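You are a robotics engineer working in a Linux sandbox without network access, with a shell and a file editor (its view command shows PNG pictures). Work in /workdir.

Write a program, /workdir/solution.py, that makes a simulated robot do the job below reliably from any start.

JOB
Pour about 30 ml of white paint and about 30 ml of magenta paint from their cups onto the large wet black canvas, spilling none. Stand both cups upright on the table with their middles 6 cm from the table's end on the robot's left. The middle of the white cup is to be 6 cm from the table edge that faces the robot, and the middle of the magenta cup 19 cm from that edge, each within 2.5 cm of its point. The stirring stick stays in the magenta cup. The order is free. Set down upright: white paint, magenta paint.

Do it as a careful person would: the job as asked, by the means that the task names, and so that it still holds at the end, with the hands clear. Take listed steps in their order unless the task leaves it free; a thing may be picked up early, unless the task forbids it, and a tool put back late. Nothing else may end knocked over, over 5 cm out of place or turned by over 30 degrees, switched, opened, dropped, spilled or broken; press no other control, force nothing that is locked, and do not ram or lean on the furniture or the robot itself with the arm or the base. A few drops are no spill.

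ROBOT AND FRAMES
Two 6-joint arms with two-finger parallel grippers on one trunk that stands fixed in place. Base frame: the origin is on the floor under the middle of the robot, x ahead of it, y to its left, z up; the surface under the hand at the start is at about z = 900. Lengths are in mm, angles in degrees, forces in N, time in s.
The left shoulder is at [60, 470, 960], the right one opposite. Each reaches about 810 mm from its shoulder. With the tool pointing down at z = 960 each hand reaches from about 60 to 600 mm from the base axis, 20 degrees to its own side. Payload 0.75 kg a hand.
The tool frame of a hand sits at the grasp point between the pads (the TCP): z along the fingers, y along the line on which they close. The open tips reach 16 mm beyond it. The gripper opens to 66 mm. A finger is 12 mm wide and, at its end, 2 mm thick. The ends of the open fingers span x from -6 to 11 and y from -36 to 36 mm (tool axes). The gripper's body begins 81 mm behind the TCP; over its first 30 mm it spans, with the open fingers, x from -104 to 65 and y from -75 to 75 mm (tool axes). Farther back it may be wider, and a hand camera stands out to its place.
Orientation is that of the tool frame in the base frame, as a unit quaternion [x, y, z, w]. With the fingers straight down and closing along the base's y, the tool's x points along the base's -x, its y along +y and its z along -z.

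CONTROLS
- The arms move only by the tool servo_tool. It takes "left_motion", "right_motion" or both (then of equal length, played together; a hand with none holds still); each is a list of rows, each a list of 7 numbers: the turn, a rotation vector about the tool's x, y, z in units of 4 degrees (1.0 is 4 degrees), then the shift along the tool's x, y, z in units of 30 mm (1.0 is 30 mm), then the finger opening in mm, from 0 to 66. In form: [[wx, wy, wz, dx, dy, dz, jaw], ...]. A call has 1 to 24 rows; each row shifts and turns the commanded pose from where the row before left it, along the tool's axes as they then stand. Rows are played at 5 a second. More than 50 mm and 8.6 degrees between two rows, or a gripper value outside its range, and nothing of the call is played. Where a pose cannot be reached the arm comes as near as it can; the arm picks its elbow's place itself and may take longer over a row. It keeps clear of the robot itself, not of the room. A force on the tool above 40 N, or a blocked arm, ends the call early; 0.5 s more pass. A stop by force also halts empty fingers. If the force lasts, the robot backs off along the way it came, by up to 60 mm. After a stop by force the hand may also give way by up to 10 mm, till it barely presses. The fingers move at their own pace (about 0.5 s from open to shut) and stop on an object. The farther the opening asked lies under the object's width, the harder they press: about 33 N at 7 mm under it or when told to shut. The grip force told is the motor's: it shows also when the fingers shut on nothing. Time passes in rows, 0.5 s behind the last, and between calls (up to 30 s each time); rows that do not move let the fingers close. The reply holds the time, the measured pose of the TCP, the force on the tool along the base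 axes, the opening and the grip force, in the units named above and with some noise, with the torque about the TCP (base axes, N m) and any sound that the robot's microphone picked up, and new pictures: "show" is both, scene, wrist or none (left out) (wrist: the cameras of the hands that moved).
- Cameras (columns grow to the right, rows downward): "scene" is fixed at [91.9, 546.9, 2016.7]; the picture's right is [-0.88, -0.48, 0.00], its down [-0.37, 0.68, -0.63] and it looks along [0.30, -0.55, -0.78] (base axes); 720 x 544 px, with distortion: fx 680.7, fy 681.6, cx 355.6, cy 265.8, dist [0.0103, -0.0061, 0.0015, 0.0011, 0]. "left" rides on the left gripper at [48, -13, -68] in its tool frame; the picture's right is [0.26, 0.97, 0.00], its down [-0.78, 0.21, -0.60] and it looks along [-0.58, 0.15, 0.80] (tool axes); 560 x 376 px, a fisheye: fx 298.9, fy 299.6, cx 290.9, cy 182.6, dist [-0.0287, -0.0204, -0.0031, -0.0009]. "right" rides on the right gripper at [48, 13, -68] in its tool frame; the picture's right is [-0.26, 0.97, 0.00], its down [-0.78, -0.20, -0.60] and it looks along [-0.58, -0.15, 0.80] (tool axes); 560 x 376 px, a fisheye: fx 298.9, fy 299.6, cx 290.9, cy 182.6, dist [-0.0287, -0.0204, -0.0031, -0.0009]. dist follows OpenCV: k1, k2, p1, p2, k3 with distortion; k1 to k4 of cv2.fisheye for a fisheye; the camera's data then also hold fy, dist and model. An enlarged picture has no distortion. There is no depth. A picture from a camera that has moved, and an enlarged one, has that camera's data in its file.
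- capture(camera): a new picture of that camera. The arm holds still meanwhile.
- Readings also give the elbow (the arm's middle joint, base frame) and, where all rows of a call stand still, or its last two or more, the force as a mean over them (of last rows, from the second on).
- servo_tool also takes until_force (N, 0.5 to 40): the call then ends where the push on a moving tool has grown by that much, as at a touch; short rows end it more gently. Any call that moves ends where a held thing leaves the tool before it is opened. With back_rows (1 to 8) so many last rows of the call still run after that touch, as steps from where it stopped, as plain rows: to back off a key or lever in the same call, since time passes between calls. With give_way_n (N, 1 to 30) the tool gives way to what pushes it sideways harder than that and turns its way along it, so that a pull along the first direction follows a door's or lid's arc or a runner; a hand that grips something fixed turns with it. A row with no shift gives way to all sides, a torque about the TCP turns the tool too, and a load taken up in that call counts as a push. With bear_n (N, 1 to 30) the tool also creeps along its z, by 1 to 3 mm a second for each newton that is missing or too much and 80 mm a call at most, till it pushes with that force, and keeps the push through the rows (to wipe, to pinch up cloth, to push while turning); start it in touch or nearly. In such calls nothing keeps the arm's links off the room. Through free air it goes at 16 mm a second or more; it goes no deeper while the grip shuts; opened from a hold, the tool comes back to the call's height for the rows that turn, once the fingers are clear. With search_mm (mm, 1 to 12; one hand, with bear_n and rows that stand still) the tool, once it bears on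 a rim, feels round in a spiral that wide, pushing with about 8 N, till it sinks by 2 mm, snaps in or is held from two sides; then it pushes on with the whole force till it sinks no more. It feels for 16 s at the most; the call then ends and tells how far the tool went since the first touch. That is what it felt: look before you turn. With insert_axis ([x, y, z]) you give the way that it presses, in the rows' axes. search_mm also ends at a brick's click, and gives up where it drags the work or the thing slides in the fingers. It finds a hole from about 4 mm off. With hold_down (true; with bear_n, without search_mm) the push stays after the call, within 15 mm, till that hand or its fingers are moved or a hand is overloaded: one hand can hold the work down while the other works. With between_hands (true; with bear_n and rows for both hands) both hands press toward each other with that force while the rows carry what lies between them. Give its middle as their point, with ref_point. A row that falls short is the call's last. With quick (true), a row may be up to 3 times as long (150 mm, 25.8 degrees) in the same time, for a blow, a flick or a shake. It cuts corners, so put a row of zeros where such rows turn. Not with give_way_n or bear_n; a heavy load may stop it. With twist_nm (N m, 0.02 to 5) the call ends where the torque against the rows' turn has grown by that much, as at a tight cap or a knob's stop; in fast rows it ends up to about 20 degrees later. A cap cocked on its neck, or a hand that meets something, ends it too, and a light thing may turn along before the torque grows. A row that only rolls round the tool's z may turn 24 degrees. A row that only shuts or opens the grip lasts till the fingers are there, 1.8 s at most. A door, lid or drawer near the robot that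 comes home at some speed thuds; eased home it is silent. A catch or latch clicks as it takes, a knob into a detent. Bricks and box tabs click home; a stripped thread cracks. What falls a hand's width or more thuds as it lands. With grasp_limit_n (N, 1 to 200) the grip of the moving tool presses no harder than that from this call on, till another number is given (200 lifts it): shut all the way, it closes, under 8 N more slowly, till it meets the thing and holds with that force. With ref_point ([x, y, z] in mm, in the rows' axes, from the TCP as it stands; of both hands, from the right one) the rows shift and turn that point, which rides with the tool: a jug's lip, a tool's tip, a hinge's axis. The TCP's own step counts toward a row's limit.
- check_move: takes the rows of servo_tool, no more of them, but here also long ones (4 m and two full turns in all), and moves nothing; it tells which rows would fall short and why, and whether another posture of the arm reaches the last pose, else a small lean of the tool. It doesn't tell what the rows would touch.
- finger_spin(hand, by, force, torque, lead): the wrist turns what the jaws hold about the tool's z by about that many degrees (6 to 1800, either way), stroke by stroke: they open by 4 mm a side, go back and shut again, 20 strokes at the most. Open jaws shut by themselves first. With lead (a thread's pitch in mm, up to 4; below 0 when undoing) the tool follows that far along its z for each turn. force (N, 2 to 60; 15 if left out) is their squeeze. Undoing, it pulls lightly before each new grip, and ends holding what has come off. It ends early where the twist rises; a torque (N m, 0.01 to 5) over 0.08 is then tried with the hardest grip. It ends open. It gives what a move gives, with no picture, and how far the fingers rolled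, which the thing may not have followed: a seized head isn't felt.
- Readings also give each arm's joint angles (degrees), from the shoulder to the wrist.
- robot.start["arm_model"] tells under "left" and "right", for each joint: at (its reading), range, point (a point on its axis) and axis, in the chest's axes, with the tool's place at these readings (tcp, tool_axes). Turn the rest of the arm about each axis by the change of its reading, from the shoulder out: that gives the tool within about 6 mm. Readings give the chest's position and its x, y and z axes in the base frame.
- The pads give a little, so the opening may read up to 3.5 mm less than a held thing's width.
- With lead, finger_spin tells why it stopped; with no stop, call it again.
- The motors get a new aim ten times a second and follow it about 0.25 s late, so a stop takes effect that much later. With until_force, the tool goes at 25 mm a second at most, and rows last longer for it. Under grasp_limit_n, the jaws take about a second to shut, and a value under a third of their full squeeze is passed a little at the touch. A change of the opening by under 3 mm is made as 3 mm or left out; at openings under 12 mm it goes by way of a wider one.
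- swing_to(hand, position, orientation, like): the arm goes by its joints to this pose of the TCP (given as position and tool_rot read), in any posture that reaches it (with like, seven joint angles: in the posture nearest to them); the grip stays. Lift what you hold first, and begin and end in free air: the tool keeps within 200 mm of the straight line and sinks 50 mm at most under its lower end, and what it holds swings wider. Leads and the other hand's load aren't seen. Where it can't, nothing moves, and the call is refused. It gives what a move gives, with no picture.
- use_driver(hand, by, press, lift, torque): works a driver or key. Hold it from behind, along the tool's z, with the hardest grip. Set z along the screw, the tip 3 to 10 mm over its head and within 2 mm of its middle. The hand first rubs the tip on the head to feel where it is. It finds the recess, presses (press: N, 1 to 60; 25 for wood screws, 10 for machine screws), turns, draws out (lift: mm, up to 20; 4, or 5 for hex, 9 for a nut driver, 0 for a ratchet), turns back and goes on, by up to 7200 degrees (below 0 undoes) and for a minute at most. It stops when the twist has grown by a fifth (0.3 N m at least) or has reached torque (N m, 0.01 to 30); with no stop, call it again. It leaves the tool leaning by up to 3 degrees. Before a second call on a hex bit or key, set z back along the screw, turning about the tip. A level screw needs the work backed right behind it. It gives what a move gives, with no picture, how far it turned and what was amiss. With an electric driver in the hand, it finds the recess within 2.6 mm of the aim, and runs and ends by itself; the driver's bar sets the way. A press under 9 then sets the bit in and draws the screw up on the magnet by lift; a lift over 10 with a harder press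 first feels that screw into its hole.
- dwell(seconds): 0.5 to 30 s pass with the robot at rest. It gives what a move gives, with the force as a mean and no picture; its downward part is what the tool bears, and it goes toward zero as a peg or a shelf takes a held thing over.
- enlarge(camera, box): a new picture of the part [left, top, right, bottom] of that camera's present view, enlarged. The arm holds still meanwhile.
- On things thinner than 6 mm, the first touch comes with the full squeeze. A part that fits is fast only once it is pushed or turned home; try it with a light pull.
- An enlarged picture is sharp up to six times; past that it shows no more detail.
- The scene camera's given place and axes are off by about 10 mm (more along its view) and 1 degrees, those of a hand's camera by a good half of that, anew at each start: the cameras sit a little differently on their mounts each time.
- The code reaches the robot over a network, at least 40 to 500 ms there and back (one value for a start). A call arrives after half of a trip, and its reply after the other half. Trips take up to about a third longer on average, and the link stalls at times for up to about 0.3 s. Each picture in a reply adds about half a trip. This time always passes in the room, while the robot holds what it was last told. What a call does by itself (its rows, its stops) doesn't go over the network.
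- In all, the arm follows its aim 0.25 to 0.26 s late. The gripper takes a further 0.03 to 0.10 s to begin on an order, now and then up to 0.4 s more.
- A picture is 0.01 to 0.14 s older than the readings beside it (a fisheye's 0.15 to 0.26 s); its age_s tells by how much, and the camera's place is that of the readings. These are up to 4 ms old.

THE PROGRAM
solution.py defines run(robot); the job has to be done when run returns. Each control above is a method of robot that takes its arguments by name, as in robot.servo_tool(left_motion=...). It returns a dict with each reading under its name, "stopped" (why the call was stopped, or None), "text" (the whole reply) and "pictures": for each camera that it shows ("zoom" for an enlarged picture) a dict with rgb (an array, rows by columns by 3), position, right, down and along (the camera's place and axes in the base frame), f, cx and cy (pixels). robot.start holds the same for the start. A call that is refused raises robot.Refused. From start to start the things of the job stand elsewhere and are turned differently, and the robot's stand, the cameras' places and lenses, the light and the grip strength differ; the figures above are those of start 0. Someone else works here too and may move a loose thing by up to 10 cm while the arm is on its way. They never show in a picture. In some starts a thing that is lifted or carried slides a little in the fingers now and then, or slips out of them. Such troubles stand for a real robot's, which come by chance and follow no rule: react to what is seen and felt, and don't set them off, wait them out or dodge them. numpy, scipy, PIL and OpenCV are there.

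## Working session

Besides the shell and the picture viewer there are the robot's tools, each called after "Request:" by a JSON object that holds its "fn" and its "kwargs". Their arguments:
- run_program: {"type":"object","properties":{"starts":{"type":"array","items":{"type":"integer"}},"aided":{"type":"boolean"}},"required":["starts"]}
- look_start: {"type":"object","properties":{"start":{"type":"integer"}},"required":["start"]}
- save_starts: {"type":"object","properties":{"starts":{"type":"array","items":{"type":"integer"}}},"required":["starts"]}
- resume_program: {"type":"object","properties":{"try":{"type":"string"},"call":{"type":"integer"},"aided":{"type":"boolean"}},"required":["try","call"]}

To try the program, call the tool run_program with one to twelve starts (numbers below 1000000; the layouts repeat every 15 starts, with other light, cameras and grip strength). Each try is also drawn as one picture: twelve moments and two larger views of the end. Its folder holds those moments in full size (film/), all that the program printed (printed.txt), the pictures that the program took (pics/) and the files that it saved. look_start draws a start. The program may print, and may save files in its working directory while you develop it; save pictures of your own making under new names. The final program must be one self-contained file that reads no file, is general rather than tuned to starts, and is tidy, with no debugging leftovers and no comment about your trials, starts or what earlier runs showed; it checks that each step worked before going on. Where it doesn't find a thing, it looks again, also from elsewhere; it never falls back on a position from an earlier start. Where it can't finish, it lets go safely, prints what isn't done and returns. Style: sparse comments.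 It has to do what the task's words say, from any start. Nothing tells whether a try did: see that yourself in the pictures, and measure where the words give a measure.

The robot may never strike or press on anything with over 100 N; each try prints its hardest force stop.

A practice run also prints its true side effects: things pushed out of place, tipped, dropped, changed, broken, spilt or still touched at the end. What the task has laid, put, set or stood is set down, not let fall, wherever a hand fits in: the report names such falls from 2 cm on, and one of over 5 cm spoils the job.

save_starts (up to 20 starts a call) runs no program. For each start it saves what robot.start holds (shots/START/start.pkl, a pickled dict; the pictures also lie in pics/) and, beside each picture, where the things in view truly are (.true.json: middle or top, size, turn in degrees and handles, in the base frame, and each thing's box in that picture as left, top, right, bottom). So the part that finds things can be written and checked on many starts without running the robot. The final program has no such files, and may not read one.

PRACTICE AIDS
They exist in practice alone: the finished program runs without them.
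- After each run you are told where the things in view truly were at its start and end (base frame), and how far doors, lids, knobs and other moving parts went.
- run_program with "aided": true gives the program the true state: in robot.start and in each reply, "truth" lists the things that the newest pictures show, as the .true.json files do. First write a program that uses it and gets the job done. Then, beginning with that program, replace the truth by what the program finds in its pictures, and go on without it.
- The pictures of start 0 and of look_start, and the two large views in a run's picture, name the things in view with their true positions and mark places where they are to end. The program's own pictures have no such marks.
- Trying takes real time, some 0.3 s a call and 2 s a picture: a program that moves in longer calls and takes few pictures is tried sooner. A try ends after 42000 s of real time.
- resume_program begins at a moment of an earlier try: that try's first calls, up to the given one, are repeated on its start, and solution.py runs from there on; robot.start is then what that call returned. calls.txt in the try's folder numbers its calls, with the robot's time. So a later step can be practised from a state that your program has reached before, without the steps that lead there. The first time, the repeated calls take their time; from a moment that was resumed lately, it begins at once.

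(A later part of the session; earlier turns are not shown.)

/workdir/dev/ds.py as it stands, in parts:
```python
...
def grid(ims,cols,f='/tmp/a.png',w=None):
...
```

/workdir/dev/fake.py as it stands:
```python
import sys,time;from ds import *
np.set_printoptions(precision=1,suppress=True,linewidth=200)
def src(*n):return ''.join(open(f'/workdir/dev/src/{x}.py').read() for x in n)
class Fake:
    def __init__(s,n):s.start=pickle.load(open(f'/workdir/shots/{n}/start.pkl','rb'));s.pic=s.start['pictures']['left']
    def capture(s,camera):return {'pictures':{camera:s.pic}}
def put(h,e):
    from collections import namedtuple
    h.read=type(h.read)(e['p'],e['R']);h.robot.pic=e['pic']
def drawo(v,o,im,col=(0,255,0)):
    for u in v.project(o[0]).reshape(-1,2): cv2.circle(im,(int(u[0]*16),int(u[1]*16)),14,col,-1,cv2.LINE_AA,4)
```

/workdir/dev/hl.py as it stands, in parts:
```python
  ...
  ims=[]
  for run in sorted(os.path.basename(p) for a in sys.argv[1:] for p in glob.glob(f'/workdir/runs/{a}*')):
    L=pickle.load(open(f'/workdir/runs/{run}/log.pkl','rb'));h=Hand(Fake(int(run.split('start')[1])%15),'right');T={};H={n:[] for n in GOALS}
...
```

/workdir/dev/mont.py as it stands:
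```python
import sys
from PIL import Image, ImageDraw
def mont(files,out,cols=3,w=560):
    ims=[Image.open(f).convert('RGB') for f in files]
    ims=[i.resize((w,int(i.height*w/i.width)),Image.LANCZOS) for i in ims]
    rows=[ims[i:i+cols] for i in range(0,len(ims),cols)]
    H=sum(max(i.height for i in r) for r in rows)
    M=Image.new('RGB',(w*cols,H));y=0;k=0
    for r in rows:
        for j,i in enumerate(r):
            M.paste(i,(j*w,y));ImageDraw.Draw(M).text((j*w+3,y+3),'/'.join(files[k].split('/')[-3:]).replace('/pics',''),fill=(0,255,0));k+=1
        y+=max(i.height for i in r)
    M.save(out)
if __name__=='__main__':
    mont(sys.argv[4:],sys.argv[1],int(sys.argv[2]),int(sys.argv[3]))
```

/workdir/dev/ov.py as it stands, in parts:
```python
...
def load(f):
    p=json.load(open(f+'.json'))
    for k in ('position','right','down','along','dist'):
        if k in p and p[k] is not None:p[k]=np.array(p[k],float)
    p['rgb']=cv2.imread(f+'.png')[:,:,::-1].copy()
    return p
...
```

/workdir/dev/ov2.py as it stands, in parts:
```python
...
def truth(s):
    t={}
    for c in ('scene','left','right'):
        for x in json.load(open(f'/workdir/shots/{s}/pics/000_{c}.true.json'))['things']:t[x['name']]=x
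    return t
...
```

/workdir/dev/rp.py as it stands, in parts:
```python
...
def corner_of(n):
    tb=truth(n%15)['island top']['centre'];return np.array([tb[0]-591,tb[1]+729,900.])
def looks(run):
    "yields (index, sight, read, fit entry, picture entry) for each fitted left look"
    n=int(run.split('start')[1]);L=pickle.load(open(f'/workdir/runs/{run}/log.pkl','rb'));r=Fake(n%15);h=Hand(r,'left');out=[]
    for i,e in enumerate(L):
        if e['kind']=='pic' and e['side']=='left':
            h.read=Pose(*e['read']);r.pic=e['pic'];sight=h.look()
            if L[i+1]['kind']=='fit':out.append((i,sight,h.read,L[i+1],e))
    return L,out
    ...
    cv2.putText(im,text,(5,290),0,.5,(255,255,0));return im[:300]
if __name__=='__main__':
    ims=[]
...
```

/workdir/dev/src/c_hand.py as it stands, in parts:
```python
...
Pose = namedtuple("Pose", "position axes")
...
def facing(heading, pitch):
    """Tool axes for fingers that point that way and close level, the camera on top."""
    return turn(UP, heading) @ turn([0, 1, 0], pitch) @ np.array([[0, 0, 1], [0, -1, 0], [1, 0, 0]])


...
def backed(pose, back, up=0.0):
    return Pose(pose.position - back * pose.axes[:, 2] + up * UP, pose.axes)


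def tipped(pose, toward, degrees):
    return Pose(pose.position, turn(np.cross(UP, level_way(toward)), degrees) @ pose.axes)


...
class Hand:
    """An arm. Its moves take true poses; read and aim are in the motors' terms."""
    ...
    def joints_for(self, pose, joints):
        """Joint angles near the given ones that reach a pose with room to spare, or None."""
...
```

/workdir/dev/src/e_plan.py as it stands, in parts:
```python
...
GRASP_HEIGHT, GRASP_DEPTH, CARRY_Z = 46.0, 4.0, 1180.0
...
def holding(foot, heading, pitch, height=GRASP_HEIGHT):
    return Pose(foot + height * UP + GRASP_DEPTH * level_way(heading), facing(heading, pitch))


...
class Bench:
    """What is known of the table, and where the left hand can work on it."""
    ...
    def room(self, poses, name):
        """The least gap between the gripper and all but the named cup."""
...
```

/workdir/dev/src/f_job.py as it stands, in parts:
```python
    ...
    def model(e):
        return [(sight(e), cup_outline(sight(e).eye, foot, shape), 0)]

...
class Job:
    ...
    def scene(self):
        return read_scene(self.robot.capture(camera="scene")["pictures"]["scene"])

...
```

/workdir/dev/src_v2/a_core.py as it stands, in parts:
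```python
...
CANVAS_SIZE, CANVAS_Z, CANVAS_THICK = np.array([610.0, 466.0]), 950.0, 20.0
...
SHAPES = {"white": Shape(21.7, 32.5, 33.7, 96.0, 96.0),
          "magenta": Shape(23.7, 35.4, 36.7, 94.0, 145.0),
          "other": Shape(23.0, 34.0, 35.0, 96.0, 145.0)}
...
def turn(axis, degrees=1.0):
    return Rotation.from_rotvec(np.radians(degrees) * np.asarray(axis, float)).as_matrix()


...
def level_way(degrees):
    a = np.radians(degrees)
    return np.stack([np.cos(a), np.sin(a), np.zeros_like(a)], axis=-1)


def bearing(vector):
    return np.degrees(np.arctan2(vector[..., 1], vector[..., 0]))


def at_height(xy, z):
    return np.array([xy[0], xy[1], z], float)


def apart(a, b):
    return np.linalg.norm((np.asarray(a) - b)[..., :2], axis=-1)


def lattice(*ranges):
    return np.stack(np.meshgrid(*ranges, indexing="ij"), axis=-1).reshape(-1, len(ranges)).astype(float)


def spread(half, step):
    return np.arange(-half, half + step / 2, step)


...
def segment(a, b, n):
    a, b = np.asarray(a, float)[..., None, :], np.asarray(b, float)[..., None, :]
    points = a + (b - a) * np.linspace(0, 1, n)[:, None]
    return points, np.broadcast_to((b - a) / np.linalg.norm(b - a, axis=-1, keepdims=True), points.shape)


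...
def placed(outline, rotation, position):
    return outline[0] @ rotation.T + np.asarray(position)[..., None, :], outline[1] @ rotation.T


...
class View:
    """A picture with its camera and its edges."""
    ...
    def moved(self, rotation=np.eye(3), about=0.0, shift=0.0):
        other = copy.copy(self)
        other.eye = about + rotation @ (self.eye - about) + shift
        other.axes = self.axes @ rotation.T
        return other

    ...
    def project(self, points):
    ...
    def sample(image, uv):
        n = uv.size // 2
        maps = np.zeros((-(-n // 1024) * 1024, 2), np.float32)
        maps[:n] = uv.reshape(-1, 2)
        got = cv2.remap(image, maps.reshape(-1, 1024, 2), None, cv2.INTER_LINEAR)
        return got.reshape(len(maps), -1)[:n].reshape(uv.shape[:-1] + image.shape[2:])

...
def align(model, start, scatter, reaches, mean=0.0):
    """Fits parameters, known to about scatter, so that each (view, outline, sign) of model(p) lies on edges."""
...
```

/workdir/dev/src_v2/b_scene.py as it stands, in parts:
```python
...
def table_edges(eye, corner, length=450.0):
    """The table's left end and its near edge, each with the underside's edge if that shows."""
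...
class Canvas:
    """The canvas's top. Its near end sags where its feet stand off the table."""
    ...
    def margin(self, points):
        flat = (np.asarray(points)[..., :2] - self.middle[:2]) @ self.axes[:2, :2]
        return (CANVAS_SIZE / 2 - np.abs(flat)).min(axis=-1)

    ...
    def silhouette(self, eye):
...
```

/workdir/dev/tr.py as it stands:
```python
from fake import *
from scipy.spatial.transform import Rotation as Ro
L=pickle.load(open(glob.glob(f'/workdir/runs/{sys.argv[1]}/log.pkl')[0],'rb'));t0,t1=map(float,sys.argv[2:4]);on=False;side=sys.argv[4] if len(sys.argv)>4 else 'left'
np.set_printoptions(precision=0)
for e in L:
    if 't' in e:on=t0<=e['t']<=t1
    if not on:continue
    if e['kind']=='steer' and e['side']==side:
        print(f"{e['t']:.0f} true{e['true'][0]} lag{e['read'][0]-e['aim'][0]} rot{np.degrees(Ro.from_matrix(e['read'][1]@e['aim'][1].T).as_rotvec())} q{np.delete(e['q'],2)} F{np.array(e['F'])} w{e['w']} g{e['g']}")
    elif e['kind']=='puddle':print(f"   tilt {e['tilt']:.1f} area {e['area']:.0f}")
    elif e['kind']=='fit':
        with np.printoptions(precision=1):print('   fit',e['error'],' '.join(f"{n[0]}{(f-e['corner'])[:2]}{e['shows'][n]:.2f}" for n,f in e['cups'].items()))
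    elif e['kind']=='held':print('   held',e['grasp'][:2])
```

View /tmp/a.png

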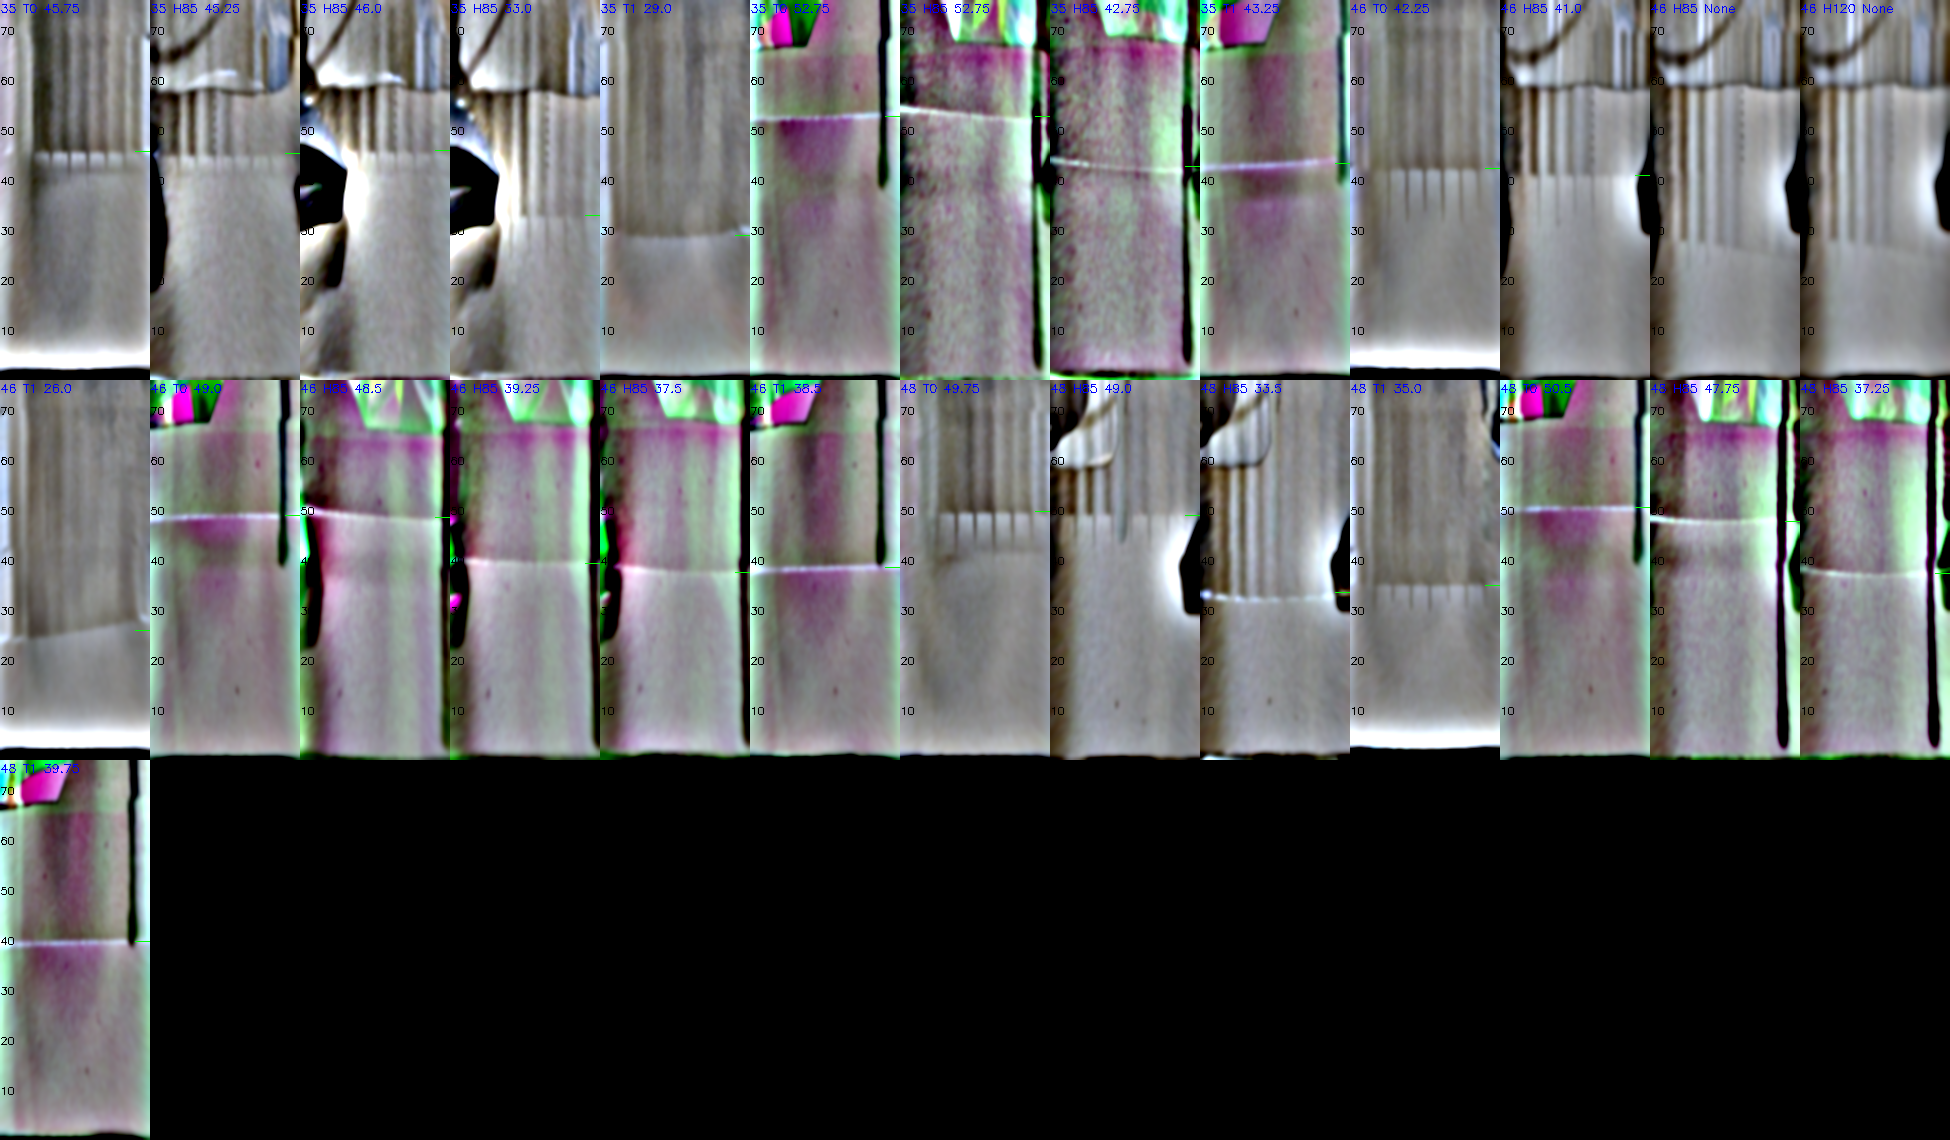

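View /workdir/runs/015_start48/film.png

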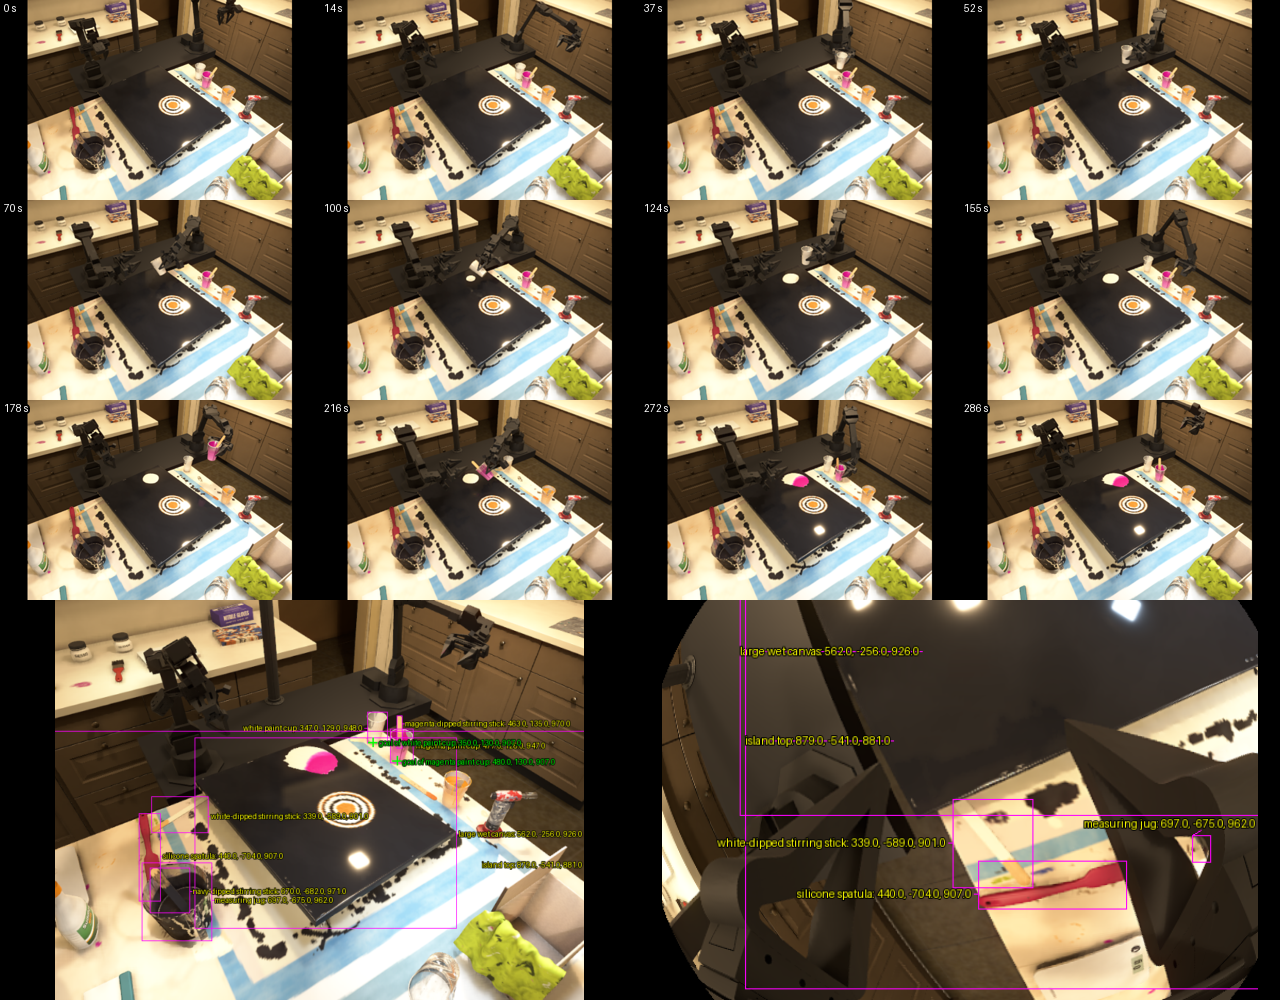

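```bash
cd /workdir/dev && python land.py 015; cp /tmp/a.png /tmp/b.png; python tr.py 015_start48 176 275 | cut -c1-150; python tr.py 015_start48 176 275 right | grep -v tilt | cut -c1-150; ls ../runs/015_start48/pics | grep -E "right.png|scene.png" | tr '\n' ' '
```

```text
015_start35 canvas err [ 2.4 -6.9 -0.1]  w d[-58.2  -2.2] fwd 49 side -32 r59 gap 65 (plan 124) | m d[-36.5   2.8] fwd 31 side -19 r51 gap 51 (plan 135) |
015_start46 canvas err [-8.   4.9 -0.3]  w d[-21.4  -3.9] fwd 21 side -7 r64 gap 4 (plan 112) | m d[15.3  3. ] fwd -13 side 8 r54 gap 67 (plan 126) |
015_start48 canvas err [-15.4  12.4  -0.4]  w d[-29.2 -19.5] fwd 35 side 5 r60 gap 17 (plan 101) | m d[-14.8   3.6] fwd 10 side -11 r56 gap 47 (plan 111) |
184 true[ 420.  -62. 1170.] lag[  1.   0. -10.] rot[1. 0. 0.] q[ 45.  35.  46.  58.  49. 120.] F[-20.  20. -11.] w54.8 g2.8
185 true[ 421.  -65. 1120.] lag[  2.  -2. -15.] rot[2. 0. 0.] q[ 45.  34.  56.  65.  45. 109.] F[11. -9.  5.] w54.8 g2.1
187 true[ 419.  -64. 1099.] lag[  2.  -3. -20.] rot[ 2.  0. -0.] q[ 45.  34.  61.  72.  43. 101.] F[ 13. -14.   2.] w54.8 g2.8
191 true[ 419.  -64. 1094.] lag[  3.  -4. -26.] rot[ 2.  1. -0.] q[ 45.  34.  62.  72.  43. 100.] F[ 13. -11.  -0.] w54.8 g2.3
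204 true[ 449. -113. 1090.] lag[  2.   1. -12.] rot[1. 0. 0.] q[ 54.  45.  38.  14.  34. 123.] F[-20.  29. -10.] w54.8 g2.7
206 true[ 450. -118. 1063.] lag[ 2.  2. -7.] rot[ 1. -0.  0.] q[ 55.  45.  43.  16.  28. 121.] F[ 7. -8.  7.] w54.8 g2.5
207 true[ 449. -120. 1055.] lag[ 1.  1. -5.] rot[ 1. -0. -0.] q[ 55.  46.  43.  17.  27. 120.] F[ 5. -7.  6.] w54.8 g2.6
209 true[ 449. -120. 1047.] lag[  1.   1. -13.] rot[1. 0. 0.] q[ 56.  46.  43.   3.  28. 123.] F[-9. 15. -2.] w54.8 g3.2
   tilt 50.9 area 0
211 true[ 449. -120. 1047.] lag[  1.   1. -13.] rot[1. 0. 0.] q[ 57.  46.  43.   2.  28. 124.] F[-16.  25.  -6.] w54.8 g2.5
   tilt 51.8 area 0
214 true[ 450. -119. 1047.] lag[  2.   1. -13.] rot[1. 0. 0.] q[ 57.  46.  43.   1.  28. 124.] F[-3.  6.  0.] w54.8 g2.6
   tilt 53.0 area 0
216 true[ 449. -120. 1047.] lag[  1.   1. -13.] rot[1. 0. 0.] q[ 57.  46.  43.  -1.  28. 124.] F[-7. 12. -3.] w54.8 g2.9
   tilt 53.9 area 0
218 true[ 449. -120. 1047.] lag[  1.   1. -13.] rot[1. 0. 0.] q[ 57.  46.  42.  -2.  28. 124.] F[-7. 12. -3.] w54.8 g3.2
   tilt 54.9 area 0
220 true[ 449. -120. 1047.] lag[  1.   0. -13.] rot[1. 0. 0.] q[ 57.  46.  42.  -3.  28. 125.] F[-7. 13. -2.] w54.8 g2.8
   tilt 55.7 area 0
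223 true[ 450. -120. 1046.] lag[  2.   1. -14.] rot[1. 0. 0.] q[ 58.  46.  42.  -5.  28. 126.] F[-8. 15. -4.] w54.8 g2.7
   tilt 56.9 area 0
225 true[ 450. -119. 1046.] lag[  2.   1. -14.] rot[1. 0. 0.] q[ 58.  47.  42.  -6.  28. 126.] F[0. 3. 0.] w54.8 g2.6
   tilt 58.0 area 0
227 true[ 450. -119. 1046.] lag[  2.   1. -14.] rot[1. 1. 0.] q[ 58.  47.  42.  -6.  28. 125.] F[-7. 10. -2.] w54.8 g3.1
   tilt 58.5 area 0
230 true[ 449. -119. 1046.] lag[  2.   1. -14.] rot[1. 1. 0.] q[ 58.  47.  42.  -8.  28. 126.] F[-13.  25.  -7.] w54.8 g2.7
   tilt 59.7 area 0
232 true[ 449. -119. 1047.] lag[  1.   1. -13.] rot[1. 0. 0.] q[ 58.  47.  42.  -9.  28. 126.] F[-7. 14. -3.] w54.8 g2.9
   tilt 60.7 area 528
237 true[ 449. -119. 1047.] lag[  1.   1. -13.] rot[1. 0. 0.] q[ 59.  47.  42. -14.  29. 127.] F[-13.  24.  -6.] w54.8 g2.5
240 true[ 449. -119. 1048.] lag[  1.   1. -12.] rot[1. 0. 0.] q[ 59.  47.  42. -16.  29. 128.] F[-1.  3.  2.] w54.8 g3.1
245 true[ 448. -120. 1047.] lag[  1.   0. -13.] rot[1. 0. 0.] q[ 59.  47.  42. -16.  29. 128.] F[-0.  4.  1.] w54.8 g3.1
249 true[ 448. -124. 1041.] lag[ -1.  -2. -19.] rot[ 2.  0. -0.] q[ 54.  47.  45.  30.  26. 116.] F[ 1. -2. -1.] w54.8 g2.3
252 true[ 424.  -69. 1097.] lag[  4.  -7. -32.] rot[3. 1. 0.] q[ 46.  36.  59.  72.  42. 102.] F[ 19. -22.   1.] w54.8 g2.0
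257 true[ 420.  -64. 1100.] lag[  3.  -6. -31.] rot[2. 1. 0.] q[ 45.  34.  62.  73.  42. 100.] F[ 15. -16.  -1.] w54.8 g2.5
   tilt 0.4 area 8575
260 true[ 421.  -63. 1170.] lag[  2.   1. -10.] rot[1. 0. 1.] q[ 45.  34.  47.  58.  48. 120.] F[-20.  19. -10.] w54.8 g2.5
263 true[ 463.  138. 1161.] lag[  4.  -5. -19.] rot[ 1.  1. -0.] q[25. 10. 85. 72. 53. 98.] F[18. -9.  2.] w54.8 g2.6
266 true[ 459.  143. 1006.] lag[ 0. -0.  0.] rot[ 1. -1.  0.] q[ 24.  19. 105.  98.  50.  58.] F[ 4. -2.  5.] w54.8 g2.3
268 true[459. 142. 976.] lag[ 0. -1.  0.] rot[ 1. -1.  0.] q[ 24.  23. 106. 102.  52.  53.] F[ 3. -2.  4.] w54.8 g2.8
269 true[459. 142. 955.] lag[-0. -2. -1.] rot[ 1. -0.  0.] q[ 24.  26. 107. 104.  52.  49.] F[ 2. -3.  4.] w54.8 g2.5
270 true[459. 142. 949.] lag[-1. -3.  5.] rot[-0. -1.  0.] q[ 24.  27. 107. 105.  53.  46.] F[-0. -3.  7.] w54.8 g2.7
272 true[459. 144. 942.] lag[-1. -2.  3.] rot[-0. -1. -0.] q[ 24.  27. 107. 105.  53.  46.] F[-4. -0.  6.] w53.6 g2.7
275 true[459. 144. 942.] lag[-1. -2.  3.] rot[-0. -1. -0.] q[ 24.  27. 107. 105.  53.  46.] F[-1.  0. -0.] w65.8 g0.0
178 true[ 399. -421. 1180.] lag[-1. -0. -0.] rot[ 0. -0. -0.] q[ -3.   2.  64.  18. 112. 104.] F[-14.   0. -15.] w66.1 g0.0
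195 true[ 427. -281. 1153.] lag[ 0. -1.  2.] rot[-1. -1. -0.] q[ -2.   6. 103.  90.  90.  72.] F[ 3. -0.  6.] w66.1 g0.0
196 true[ 427. -280. 1135.] lag[ 1. -0.  2.] rot[-1. -0. -0.] q[ -1.   7. 105.  90.  90.  68.] F[1. 0. 5.] w66.1 g0.1
197 true[ 427. -280. 1134.] lag[ 0. -0.  1.] rot[-1. -1. -0.] q[ -1.   7. 105.  90.  90.  68.] F[ 2. -0.  6.] w66.1 g0.1
000_right.png 000_scene.png 001_scene.png 029_scene.png 040_right.png 044_right.png 052_right.png 054_right.png 057_right.png 059_right.png 061_right.png 064_right.png 066_right.png 068_right.png 071_right.png 073_right.png 075_right.png 086_right.png 125_scene.png 134_right.png 142_right.png 144_right.png 146_right.png 149_right.png 151_right.png 153_right.png 155_right.png 157_right.png 160_right.png 162_right.png 164_right.png 174_right.png 193_scene.png 
```

View /tmp/b.png

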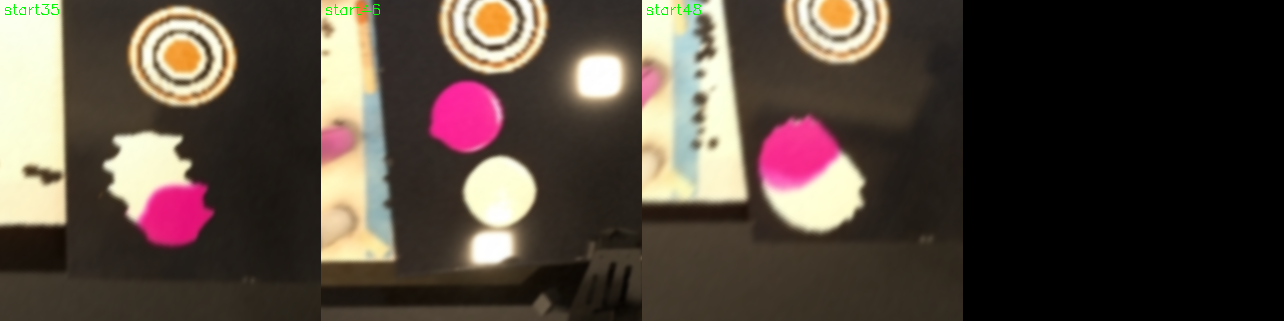

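```bash
cd /workdir/runs/015_start48 && ls film; python ../../dev/mont.py /tmp/a.png 3 620 pics/086_right.png pics/142_right.png pics/164_right.png pics/174_right.png pics/125_scene.png pics/193_scene.png; cd /workdir/dev; python - <<'EOF'
from rp import *
for s in range(15):
    T=truth(s);c=corner_of(s);tc=T['large wet canvas'];cv=Canvas(*tc['centre'][:2],tc['yaw']);C=np.array([[-1,1],[-1,-1]])*CANVAS_SIZE/2
    P=cv.middle+np.c_[C,[0,0]]@cv.axes.T
    print(s,tc['centre'],tc['yaw'],tc.get('tilt'),tc['size'],'corner',c[:2],'near corners x rel table edge',(P[:,0]-c[0]).round(),'left y',(P[0,1]-c[1]).round())
EOF
```

```text
00_0s.png
01_14s.png
02_37s.png
03_52s.png
04_70s.png
05_100s.png
06_124s.png
07_155s.png
08_178s.png
09_216s.png
10_272s.png
11_286s.png
0 [635.0, -211.0, 925.0] -91.0 0 [610.0, 466.0, 50.0] corner [288. 238.] near corners x rel table edge [585. 119.] left y -148.0
1 [609.0, -209.0, 925.0] 5.0 0 [610.0, 466.0, 50.0] corner [288. 188.] near corners x rel table edge [-3. 37.] left y -191.0
2 [619.0, -235.0, 925.0] 10.0 0 [610.0, 466.0, 50.0] corner [288. 238.] near corners x rel table edge [-10.  71.] left y -297.0
3 [564.0, -258.0, 925.0] 5.0 0 [610.0, 466.0, 50.0] corner [288. 188.] near corners x rel table edge [-48.  -8.] left y -240.0
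4 [554.0, -184.0, 925.0] 172.0 0 [610.0, 466.0, 50.0] corner [288. 238.] near corners x rel table edge [536. 600.] left y -695.0
5 [569.0, -240.0, 908.0] -1.0 4 [610.0, 466.0, 50.0] corner [338. 288.] near corners x rel table edge [-70. -78.] left y -290.0
6 [573.0, -225.0, 925.0] 174.0 0 [610.0, 466.0, 50.0] corner [288. 238.] near corners x rel table edge [564. 613.] left y -727.0
7 [568.0, -150.0, 925.0] -179.0 0 [610.0, 466.0, 50.0] corner [288. 238.] near corners x rel table edge [589. 581.] left y -616.0
8 [641.0, -178.0, 925.0] -171.0 0 [610.0, 466.0, 50.0] corner [288. 288.] near corners x rel table edge [691. 618.] left y -648.0
9 [604.0, -136.0, 909.0] 3.0 3 [610.0, 466.0, 50.0] corner [338. 288.] near corners x rel table edge [-51. -26.] left y -207.0
10 [661.0, -146.0, 925.0] -1.0 0 [610.0, 466.0, 50.0] corner [288. 238.] near corners x rel table edge [72. 64.] left y -146.0
11 [708.0, -204.0, 925.0] -178.0 0 [610.0, 466.0, 50.0] corner [288. 238.] near corners x rel table edge [733. 717.] left y -664.0
12 [627.0, -146.0, 925.0] 178.0 0 [610.0, 466.0, 50.0] corner [338. 238.] near corners x rel table edge [586. 602.] left y -628.0
13 [666.0, -211.0, 925.0] -170.0 0 [610.0, 466.0, 50.0] corner [288. 238.] near corners x rel table edge [719. 638.] left y -625.0
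14 [606.0, -264.0, 925.0] 174.0 0 [610.0, 466.0, 50.0] corner [288. 188.] near corners x rel table edge [597. 646.] left y -716.0
```

View /tmp/a.png

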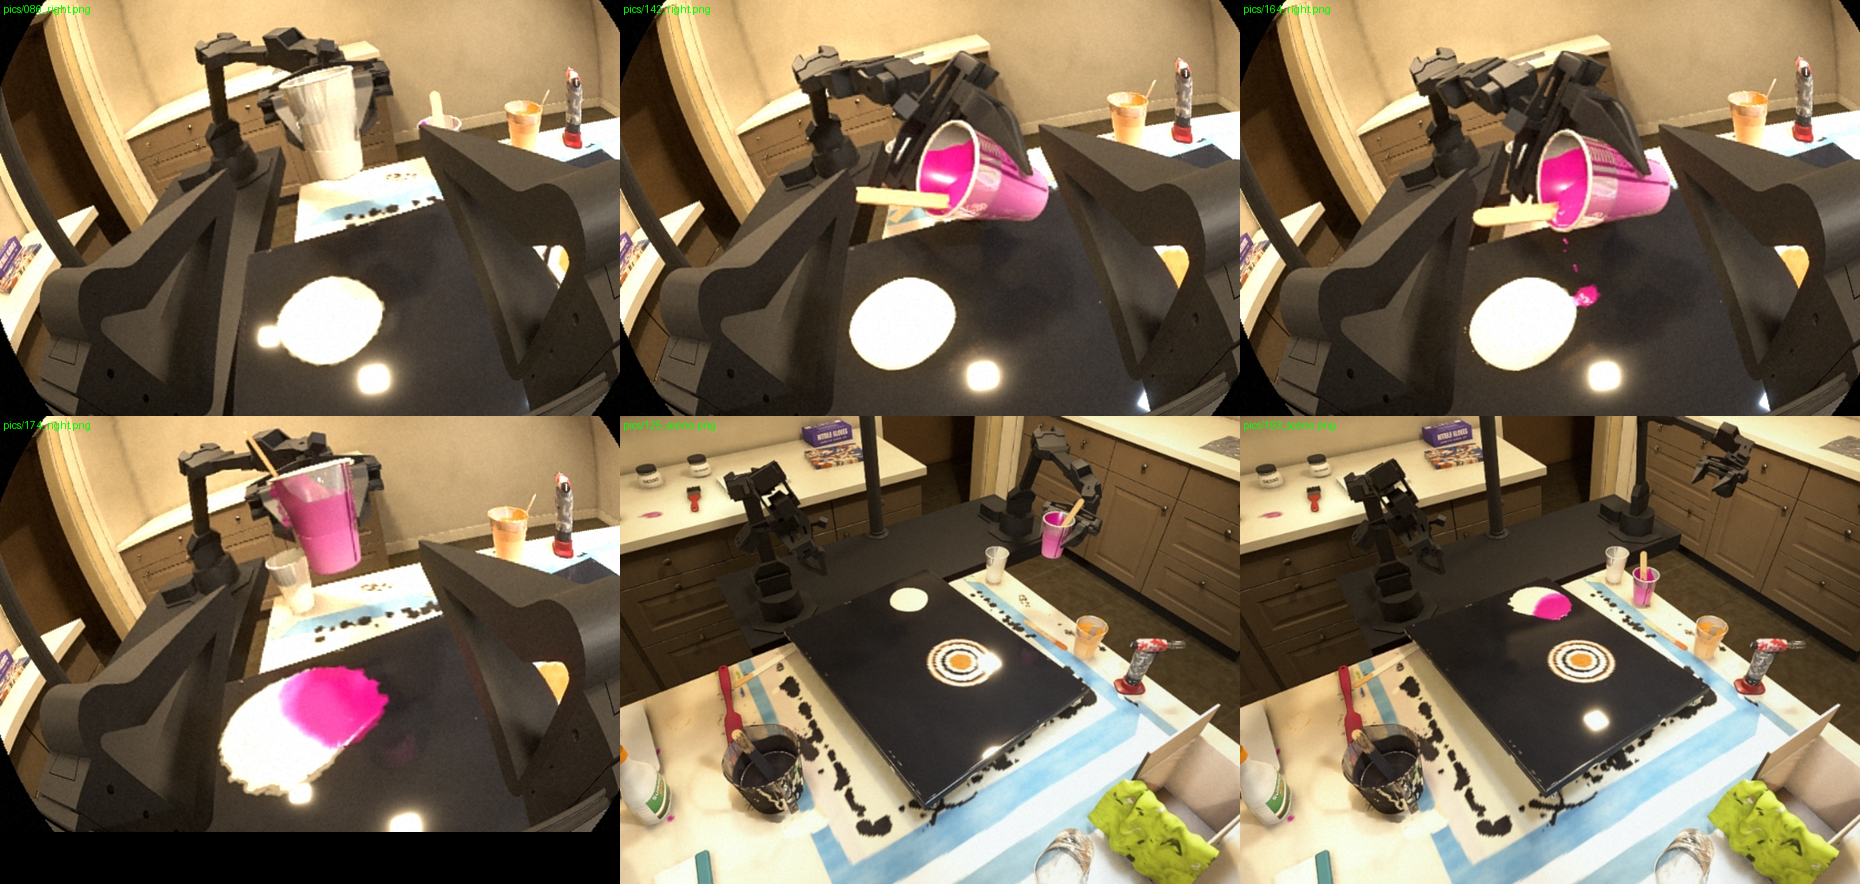

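```bash
cd /workdir/dev && cat > land2.py <<'EOF'
from rp import *
import json
def loadpic(f):
    d=json.load(open(f[:-4]+'.json'));d['rgb']=cv2.imread(f)[...,::-1];return d
def land(run,ims):
    n=int(run.split('start')[1]);F=sorted(glob.glob(f'/workdir/runs/{run}/pics/*scene.png'))
    L=pickle.load(open(f'/workdir/runs/{run}/log.pkl','rb'));sp=[e for e in L if e['kind']=='spot']
    if not sp:return
    o='';first=None
    for e,f in zip(sp,F[-2:] if len(sp)>1 else F[-1:]):
        v=View(loadpic(f));c0=sp[0]['corner'];m0,a0=sp[0]['canvas']
        edges=[placed(x,np.eye(3),c0) for x in table_edges(v.eye,c0,1100)+[segment([0,-750,0],[0,-1350,0],30)]]
        cam=lambda p:v.moved(turn(p[:3]),c0,p[3:6]);yaw=bearing(a0[:,0]);sag=np.degrees((950-m0[2])/305);k0=[m0[0],m0[1],yaw,sag,0]
        p=align(lambda p:[(cam(p),x,1) for x in edges],np.zeros(6),np.array([1,1,1.5,15,15,15]),[14,10,6,4,2])
        p=align(lambda p:[(cam(p),x,1) for x in edges]+[(cam(p),Canvas(*p[6:]).silhouette(v.eye),-1)],[*p,*k0],np.array([1,1,1.5,15,15,15,50,50,10,2,2]),[8,6,4,3,2],np.r_[np.zeros(6),k0])
        cv=Canvas(*p[6:]);w=cam(p);g=lattice(spread(305,1.5),spread(233,1.5),[0]).reshape(408,312,3) if 0 else None
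        X,Y=np.arange(-315,100,1.5),np.arange(-243,243,1.5);Q=lattice(X,Y,[0]).reshape(len(X),len(Y),3)
        if a0[0,0]<0:Q=-Q
        if abs(a0[0,0])<.5:Q=Q[...,[1,0,2]]*[np.sign(a0[1,0]),np.sign(a0[0,1]),1]+[0,0,0];X=Y
        P=Q@cv.axes.T+cv.middle;im=w.sample(w.rgb,w.project(P));br=np.percentile(w.rgb.max(axis=2),90);mg=cv.margin(P)
        m=(im.min(axis=2)>.35*br if e['name']=='white' else im@np.float32([1,-2,1])>.3*br)&(mg>3)&(apart(P,e['spot'])<135)&(apart(P,cv.middle)>92)
        k,lab=cv2.connectedComponents(cv2.morphologyEx(m.astype(np.uint8),cv2.MORPH_OPEN,cv2.getStructuringElement(cv2.MORPH_ELLIPSE,(21,21))))
        if k<2:continue
        b=max((P[lab==j] for j in range(1,k)),key=len);d=b.mean(0)-e['spot'];r=level_way(bearing(e['spot']-[60,470,0]))
        o+=f" {e['name'][0]} d{d[:2].round()} out {d@r:.0f} left {np.cross(r,d)[2]:.0f} r{np.sqrt(len(b)*2.25/np.pi):.0f} gap {cv.margin(b).min():.0f} (plan {cv.margin(e['spot']):.0f}) tilt{p[9:]} |"
    print(run,o);im=np.ascontiguousarray(np.clip(im/br*200,0,255).astype(np.uint8)[::-1,::-1]);im[(abs(mg)<1)[::-1,::-1]]=(0,255,0);cv2.putText(im,run[4:],(13,24),0,.5,(0,255,0));ims.append(im)
if __name__=='__main__':
    ims=[]
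    for run in sorted(os.path.basename(p) for a in sys.argv[1:] for p in glob.glob(f'/workdir/runs/{a}*')):land(run,ims)
    grid(ims,5)
EOF
python land2.py 014 015
```

```text
014_start26  w d[-9. -4.] out -3 left -10 r51 gap 38 (plan 100) tilt[0.9 0.3] | m d[10. 16.] out -5 left 18 r52 gap 41 (plan 108) tilt[0.7 0.3] |
014_start34  w d[ 2. -5.] out 5 left -1 r52 gap 85 (plan 137) tilt[0.6 0.8] | m d[-6. 18.] out -19 left 5 r78 gap 70 (plan 169) tilt[0.5 0.5] |
015_start35  w d[-28.  -6.] out -11 left -26 r53 gap 71 (plan 119) tilt[ 2.9 -0.6] | m d[-24.   4.] out -14 left -20 r54 gap 54 (plan 130) tilt[ 3.  -0.5] |
015_start46  w d[-31.   3.] out -18 left -25 r65 gap 4 (plan 119) tilt[0.1 0.4] | m d[ 5. 11.] out -6 left 11 r54 gap 67 (plan 132) tilt[0.1 0.4] |
015_start48  w d[-20.  -4.] out -4 left -20 r57 gap 40 (plan 116) tilt[0.2 0.1] | m d[-30.  42.] out -51 left -6 r61 gap 24 (plan 134) tilt[ 2.1 -3.2] |
```

View /tmp/a.png

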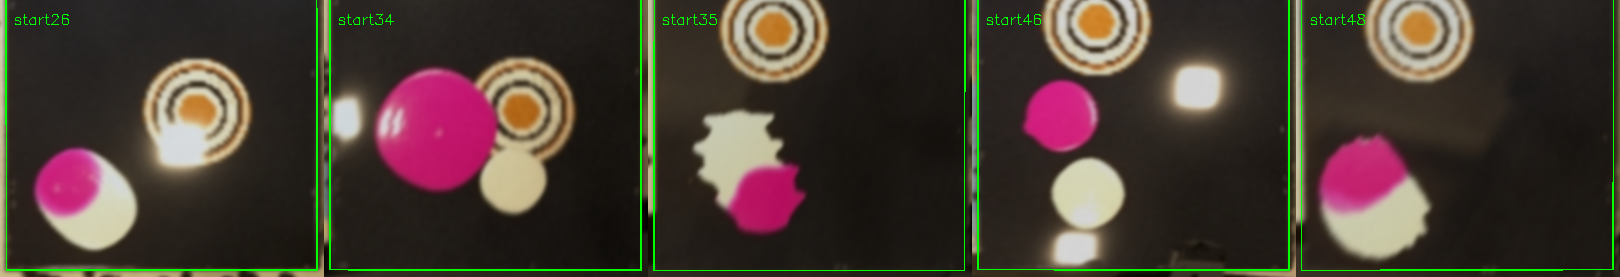

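```bash
cd /workdir/dev && cat > t_post.py <<'EOF'
from rp import *
np.set_printoptions(precision=0)
h=Hand(Fake(3),'left');print(h.model['range'],h.span)
j0=h.joints_for(Pose(np.array([420,-60,1100.]),facing(-80,15)),h.joints_for(Pose(np.array([400,300,1160.]),facing(-80,17)),h.joints))
sh=SHAPES['magenta'];radial=-60
lip = sh.rim * np.cos(np.radians(62)) + (sh.height - GRASP_HEIGHT) * np.sin(np.radians(62))
b=Bench(h,np.array([288,188,900.]),Canvas(564,-258,5))
for off in (70,78,85,90,100):
  for dh in (-34,-28,-20,-14,-8,0):
    best=None
    for R in range(680,830,5):
        spot=at_height(h.shoulder+R*level_way(radial),1050);hd=radial+dh;to=hd-off;P=holding(spot-lip*level_way(to),hd,15,0);j=j0;J=[]
        for t in (30,45,55,65,76):
            j=h.joints_for(backed(tipped(P,to,t),0,10),j)
            if j is None:break
            J.append(j)
        if j is None or J[3][3]<40:break
        best=R,np.array(J),b.room([tipped(P,to,t) for t in (35,55,76)],'x')
    if best:print(off,dh,'R',best[0],'q3',best[1][:,3],'q4',best[1][:,4],'q5',best[1][:,5],'q6',best[1][:,6],'room',round(best[2]))
EOF
python t_post.py; python - <<'EOF'
import pickle,glob,numpy as np
np.set_printoptions(precision=0,suppress=True)
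for r in sorted(glob.glob('/workdir/runs/01[45]*')):
    L=pickle.load(open(r+'/log.pkl','rb'));S=[e for e in L if e['kind']=='steer'];S.sort(key=lambda e:-np.linalg.norm(e['F']))
    print(r[-11:],*[f"{np.linalg.norm(e['F']):.0f}N {e['side'][0]} t{e['t']:.0f} q3 {e['q'][3]:.0f} q5 {e['q'][5]:.0f};" for e in S[:5]])
EOF
```

```text
[[-175.0, 175.0], [-104.0, 70.0], [0.0, 0.0], [2.0, 178.0], [-175.0, 175.0], [-105.0, 126.0], [-175.0, 175.0]] 599.8913476559505
70 -34 R 710 q3 [26. 34. 39. 43. 48.] q4 [47. 41. 36. 31. 24.] q5 [49. 42. 36. 31. 24.] q6 [97. 88. 82. 77. 73.] room 56
70 -28 R 720 q3 [34. 37. 40. 43. 47.] q4 [44. 33. 26. 17.  6.] q5 [41. 36. 32. 27. 23.] q6 [101.  96.  93.  92.  93.] room 56
70 -20 R 730 q3 [40. 41. 42. 43. 45.] q4 [ 35.  19.   8.  -4. -18.] q5 [32. 30. 28. 26. 25.] q6 [111. 112. 113. 115. 119.] room 56
70 -14 R 735 q3 [44. 43. 42. 42. 43.] q4 [ 24.   5.  -7. -19. -32.] q5 [26. 27. 28. 28. 29.] q6 [124. 128. 130. 132. 134.] room 56
70 -8 R 735 q3 [49. 46. 45. 43. 42.] q4 [  8. -12. -23. -32. -42.] q5 [22. 26. 29. 31. 34.] q6 [141. 146. 147. 147. 146.] room 56
78 -34 R 715 q3 [13. 30. 37. 42. 46.] q4 [49. 50. 50. 51. 55.] q5 [50. 40. 34. 28. 22.] q6 [98. 80. 69. 57. 43.] room 39
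78 -28 R 725 q3 [26. 34. 39. 43. 47.] q4 [48. 44. 42. 41. 41.] q5 [40. 33. 28. 22. 16.] q6 [98. 86. 77. 69. 58.] room 39
78 -20 R 740 q3 [31. 35. 38. 41. 44.] q4 [38. 29. 22. 14.  2.] q5 [32. 26. 22. 18. 13.] q6 [109. 102.  99.  97.  98.] room 38
78 0 R 690 q3 [72. 71. 70. 70. 70.] q4 [138. 120. 112. 105.  97.] q5 [ -9. -14. -18. -22. -26.] q6 [12. 16. 15. 13. 10.] room 44
85 -34 R 710 q3 [22. 34. 39. 44. 47.] q4 [58. 62. 67. 73. 82.] q5 [46. 38. 33. 29. 26.] q6 [89. 68. 53. 37. 17.] room 29
85 -28 R 725 q3 [24. 34. 39. 43. 46.] q4 [53. 56. 60. 67. 77.] q5 [39. 31. 26. 22. 19.] q6 [94. 75. 60. 44. 23.] room 28
85 -20 R 740 q3 [29. 36. 39. 42. 45.] q4 [45. 44. 45. 49. 61.] q5 [30. 23. 18. 13.  9.] q6 [102.  88.  77.  63.  41.] room 28
85 0 R 720 q3 [61. 61. 61. 62. 62.] q4 [144. 117. 102.  91.  80.] q5 [ -8. -11. -13. -16. -19.] q6 [ 6. 19. 24. 26. 26.] room 34
90 -34 R 710 q3 [20. 32. 37. 41. 44.] q4 [61. 69. 76. 83. 92.] q5 [45. 38. 35. 32. 31.] q6 [87. 62. 46. 28.  9.] room 22
90 -28 R 725 q3 [22. 33. 37. 41. 43.] q4 [57. 65. 72. 81. 93.] q5 [38. 31. 27. 25. 23.] q6 [91. 67. 50. 31.  9.] room 22
90 -20 R 740 q3 [28. 35. 38. 41. 44.] q4 [50. 56. 64. 76. 96.] q5 [29. 21. 17. 14. 13.] q6 [98. 77. 59. 37.  6.] room 22
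90 -14 R 750 q3 [30. 35. 38. 41. 43.] q4 [39. 40. 45. 59. 99.] q5 [22. 15. 11.  7.  5.] q6 [109.  93.  78.  55.   4.] room 22
90 0 R 735 q3 [53. 54. 55. 56. 57.] q4 [146. 111.  91.  74.  60.] q5 [ -7.  -9. -10. -13. -16.] q6 [ 4. 24. 35. 42. 45.] room 26
100 -34 R 695 q3 [34. 40. 42. 43. 43.] q4 [ 77.  88.  96. 102. 108.] q5 [42. 39. 39. 40. 42.] q6 [71. 45. 28. 13. -2.] room 10
100 -28 R 715 q3 [30. 37. 39. 40. 40.] q4 [ 72.  86.  96. 104. 110.] q5 [35. 32. 32. 33. 35.] q6 [77. 48. 29. 12. -4.] room 10
100 -20 R 730 q3 [35. 39. 42. 43. 43.] q4 [ 70.  88. 101. 113. 121.] q5 [25. 22. 22. 23. 26.] q6 [ 79.  47.  24.   3. -15.] room 10
100 -14 R 740 q3 [37. 40. 42. 43. 44.] q4 [ 64.  89. 109. 125. 134.] q5 [18. 14. 14. 17. 20.] q6 [ 85.  46.  17.  -8. -28.] room 10
100 -8 R 750 q3 [36. 40. 41. 43. 43.] q4 [ 47.  84. 126. 147. 154.] q5 [11.  6.  7. 11. 16.] q6 [103.  52.  -0. -31. -48.] room 10
014_start26 34N l t51 q3 33 q5 46; 34N l t138 q3 32 q5 46; 33N l t262 q3 35 q5 46; 33N l t53 q3 51 q5 37; 33N l t199 q3 38 q5 45;
014_start34 32N l t72 q3 44 q5 36; 31N l t164 q3 44 q5 36; 29N l t165 q3 46 q5 35; 28N l t168 q3 47 q5 35; 28N l t74 q3 46 q5 34;
015_start35 29N l t235 q3 44 q5 28; 27N l t50 q3 50 q5 41; 27N l t295 q3 51 q5 42; 26N l t286 q3 64 q5 36; 26N l t282 q3 47 q5 26;
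015_start46 33N l t218 q3 36 q5 29; 30N l t276 q3 36 q5 28; 28N l t304 q3 58 q5 39; 28N l t70 q3 43 q5 29; 28N l t264 q3 58 q5 38;
015_start48 37N l t204 q3 38 q5 34; 32N l t69 q3 44 q5 33; 30N l t184 q3 46 q5 49; 30N l t211 q3 43 q5 28; 29N l t260 q3 47 q5 48;
```

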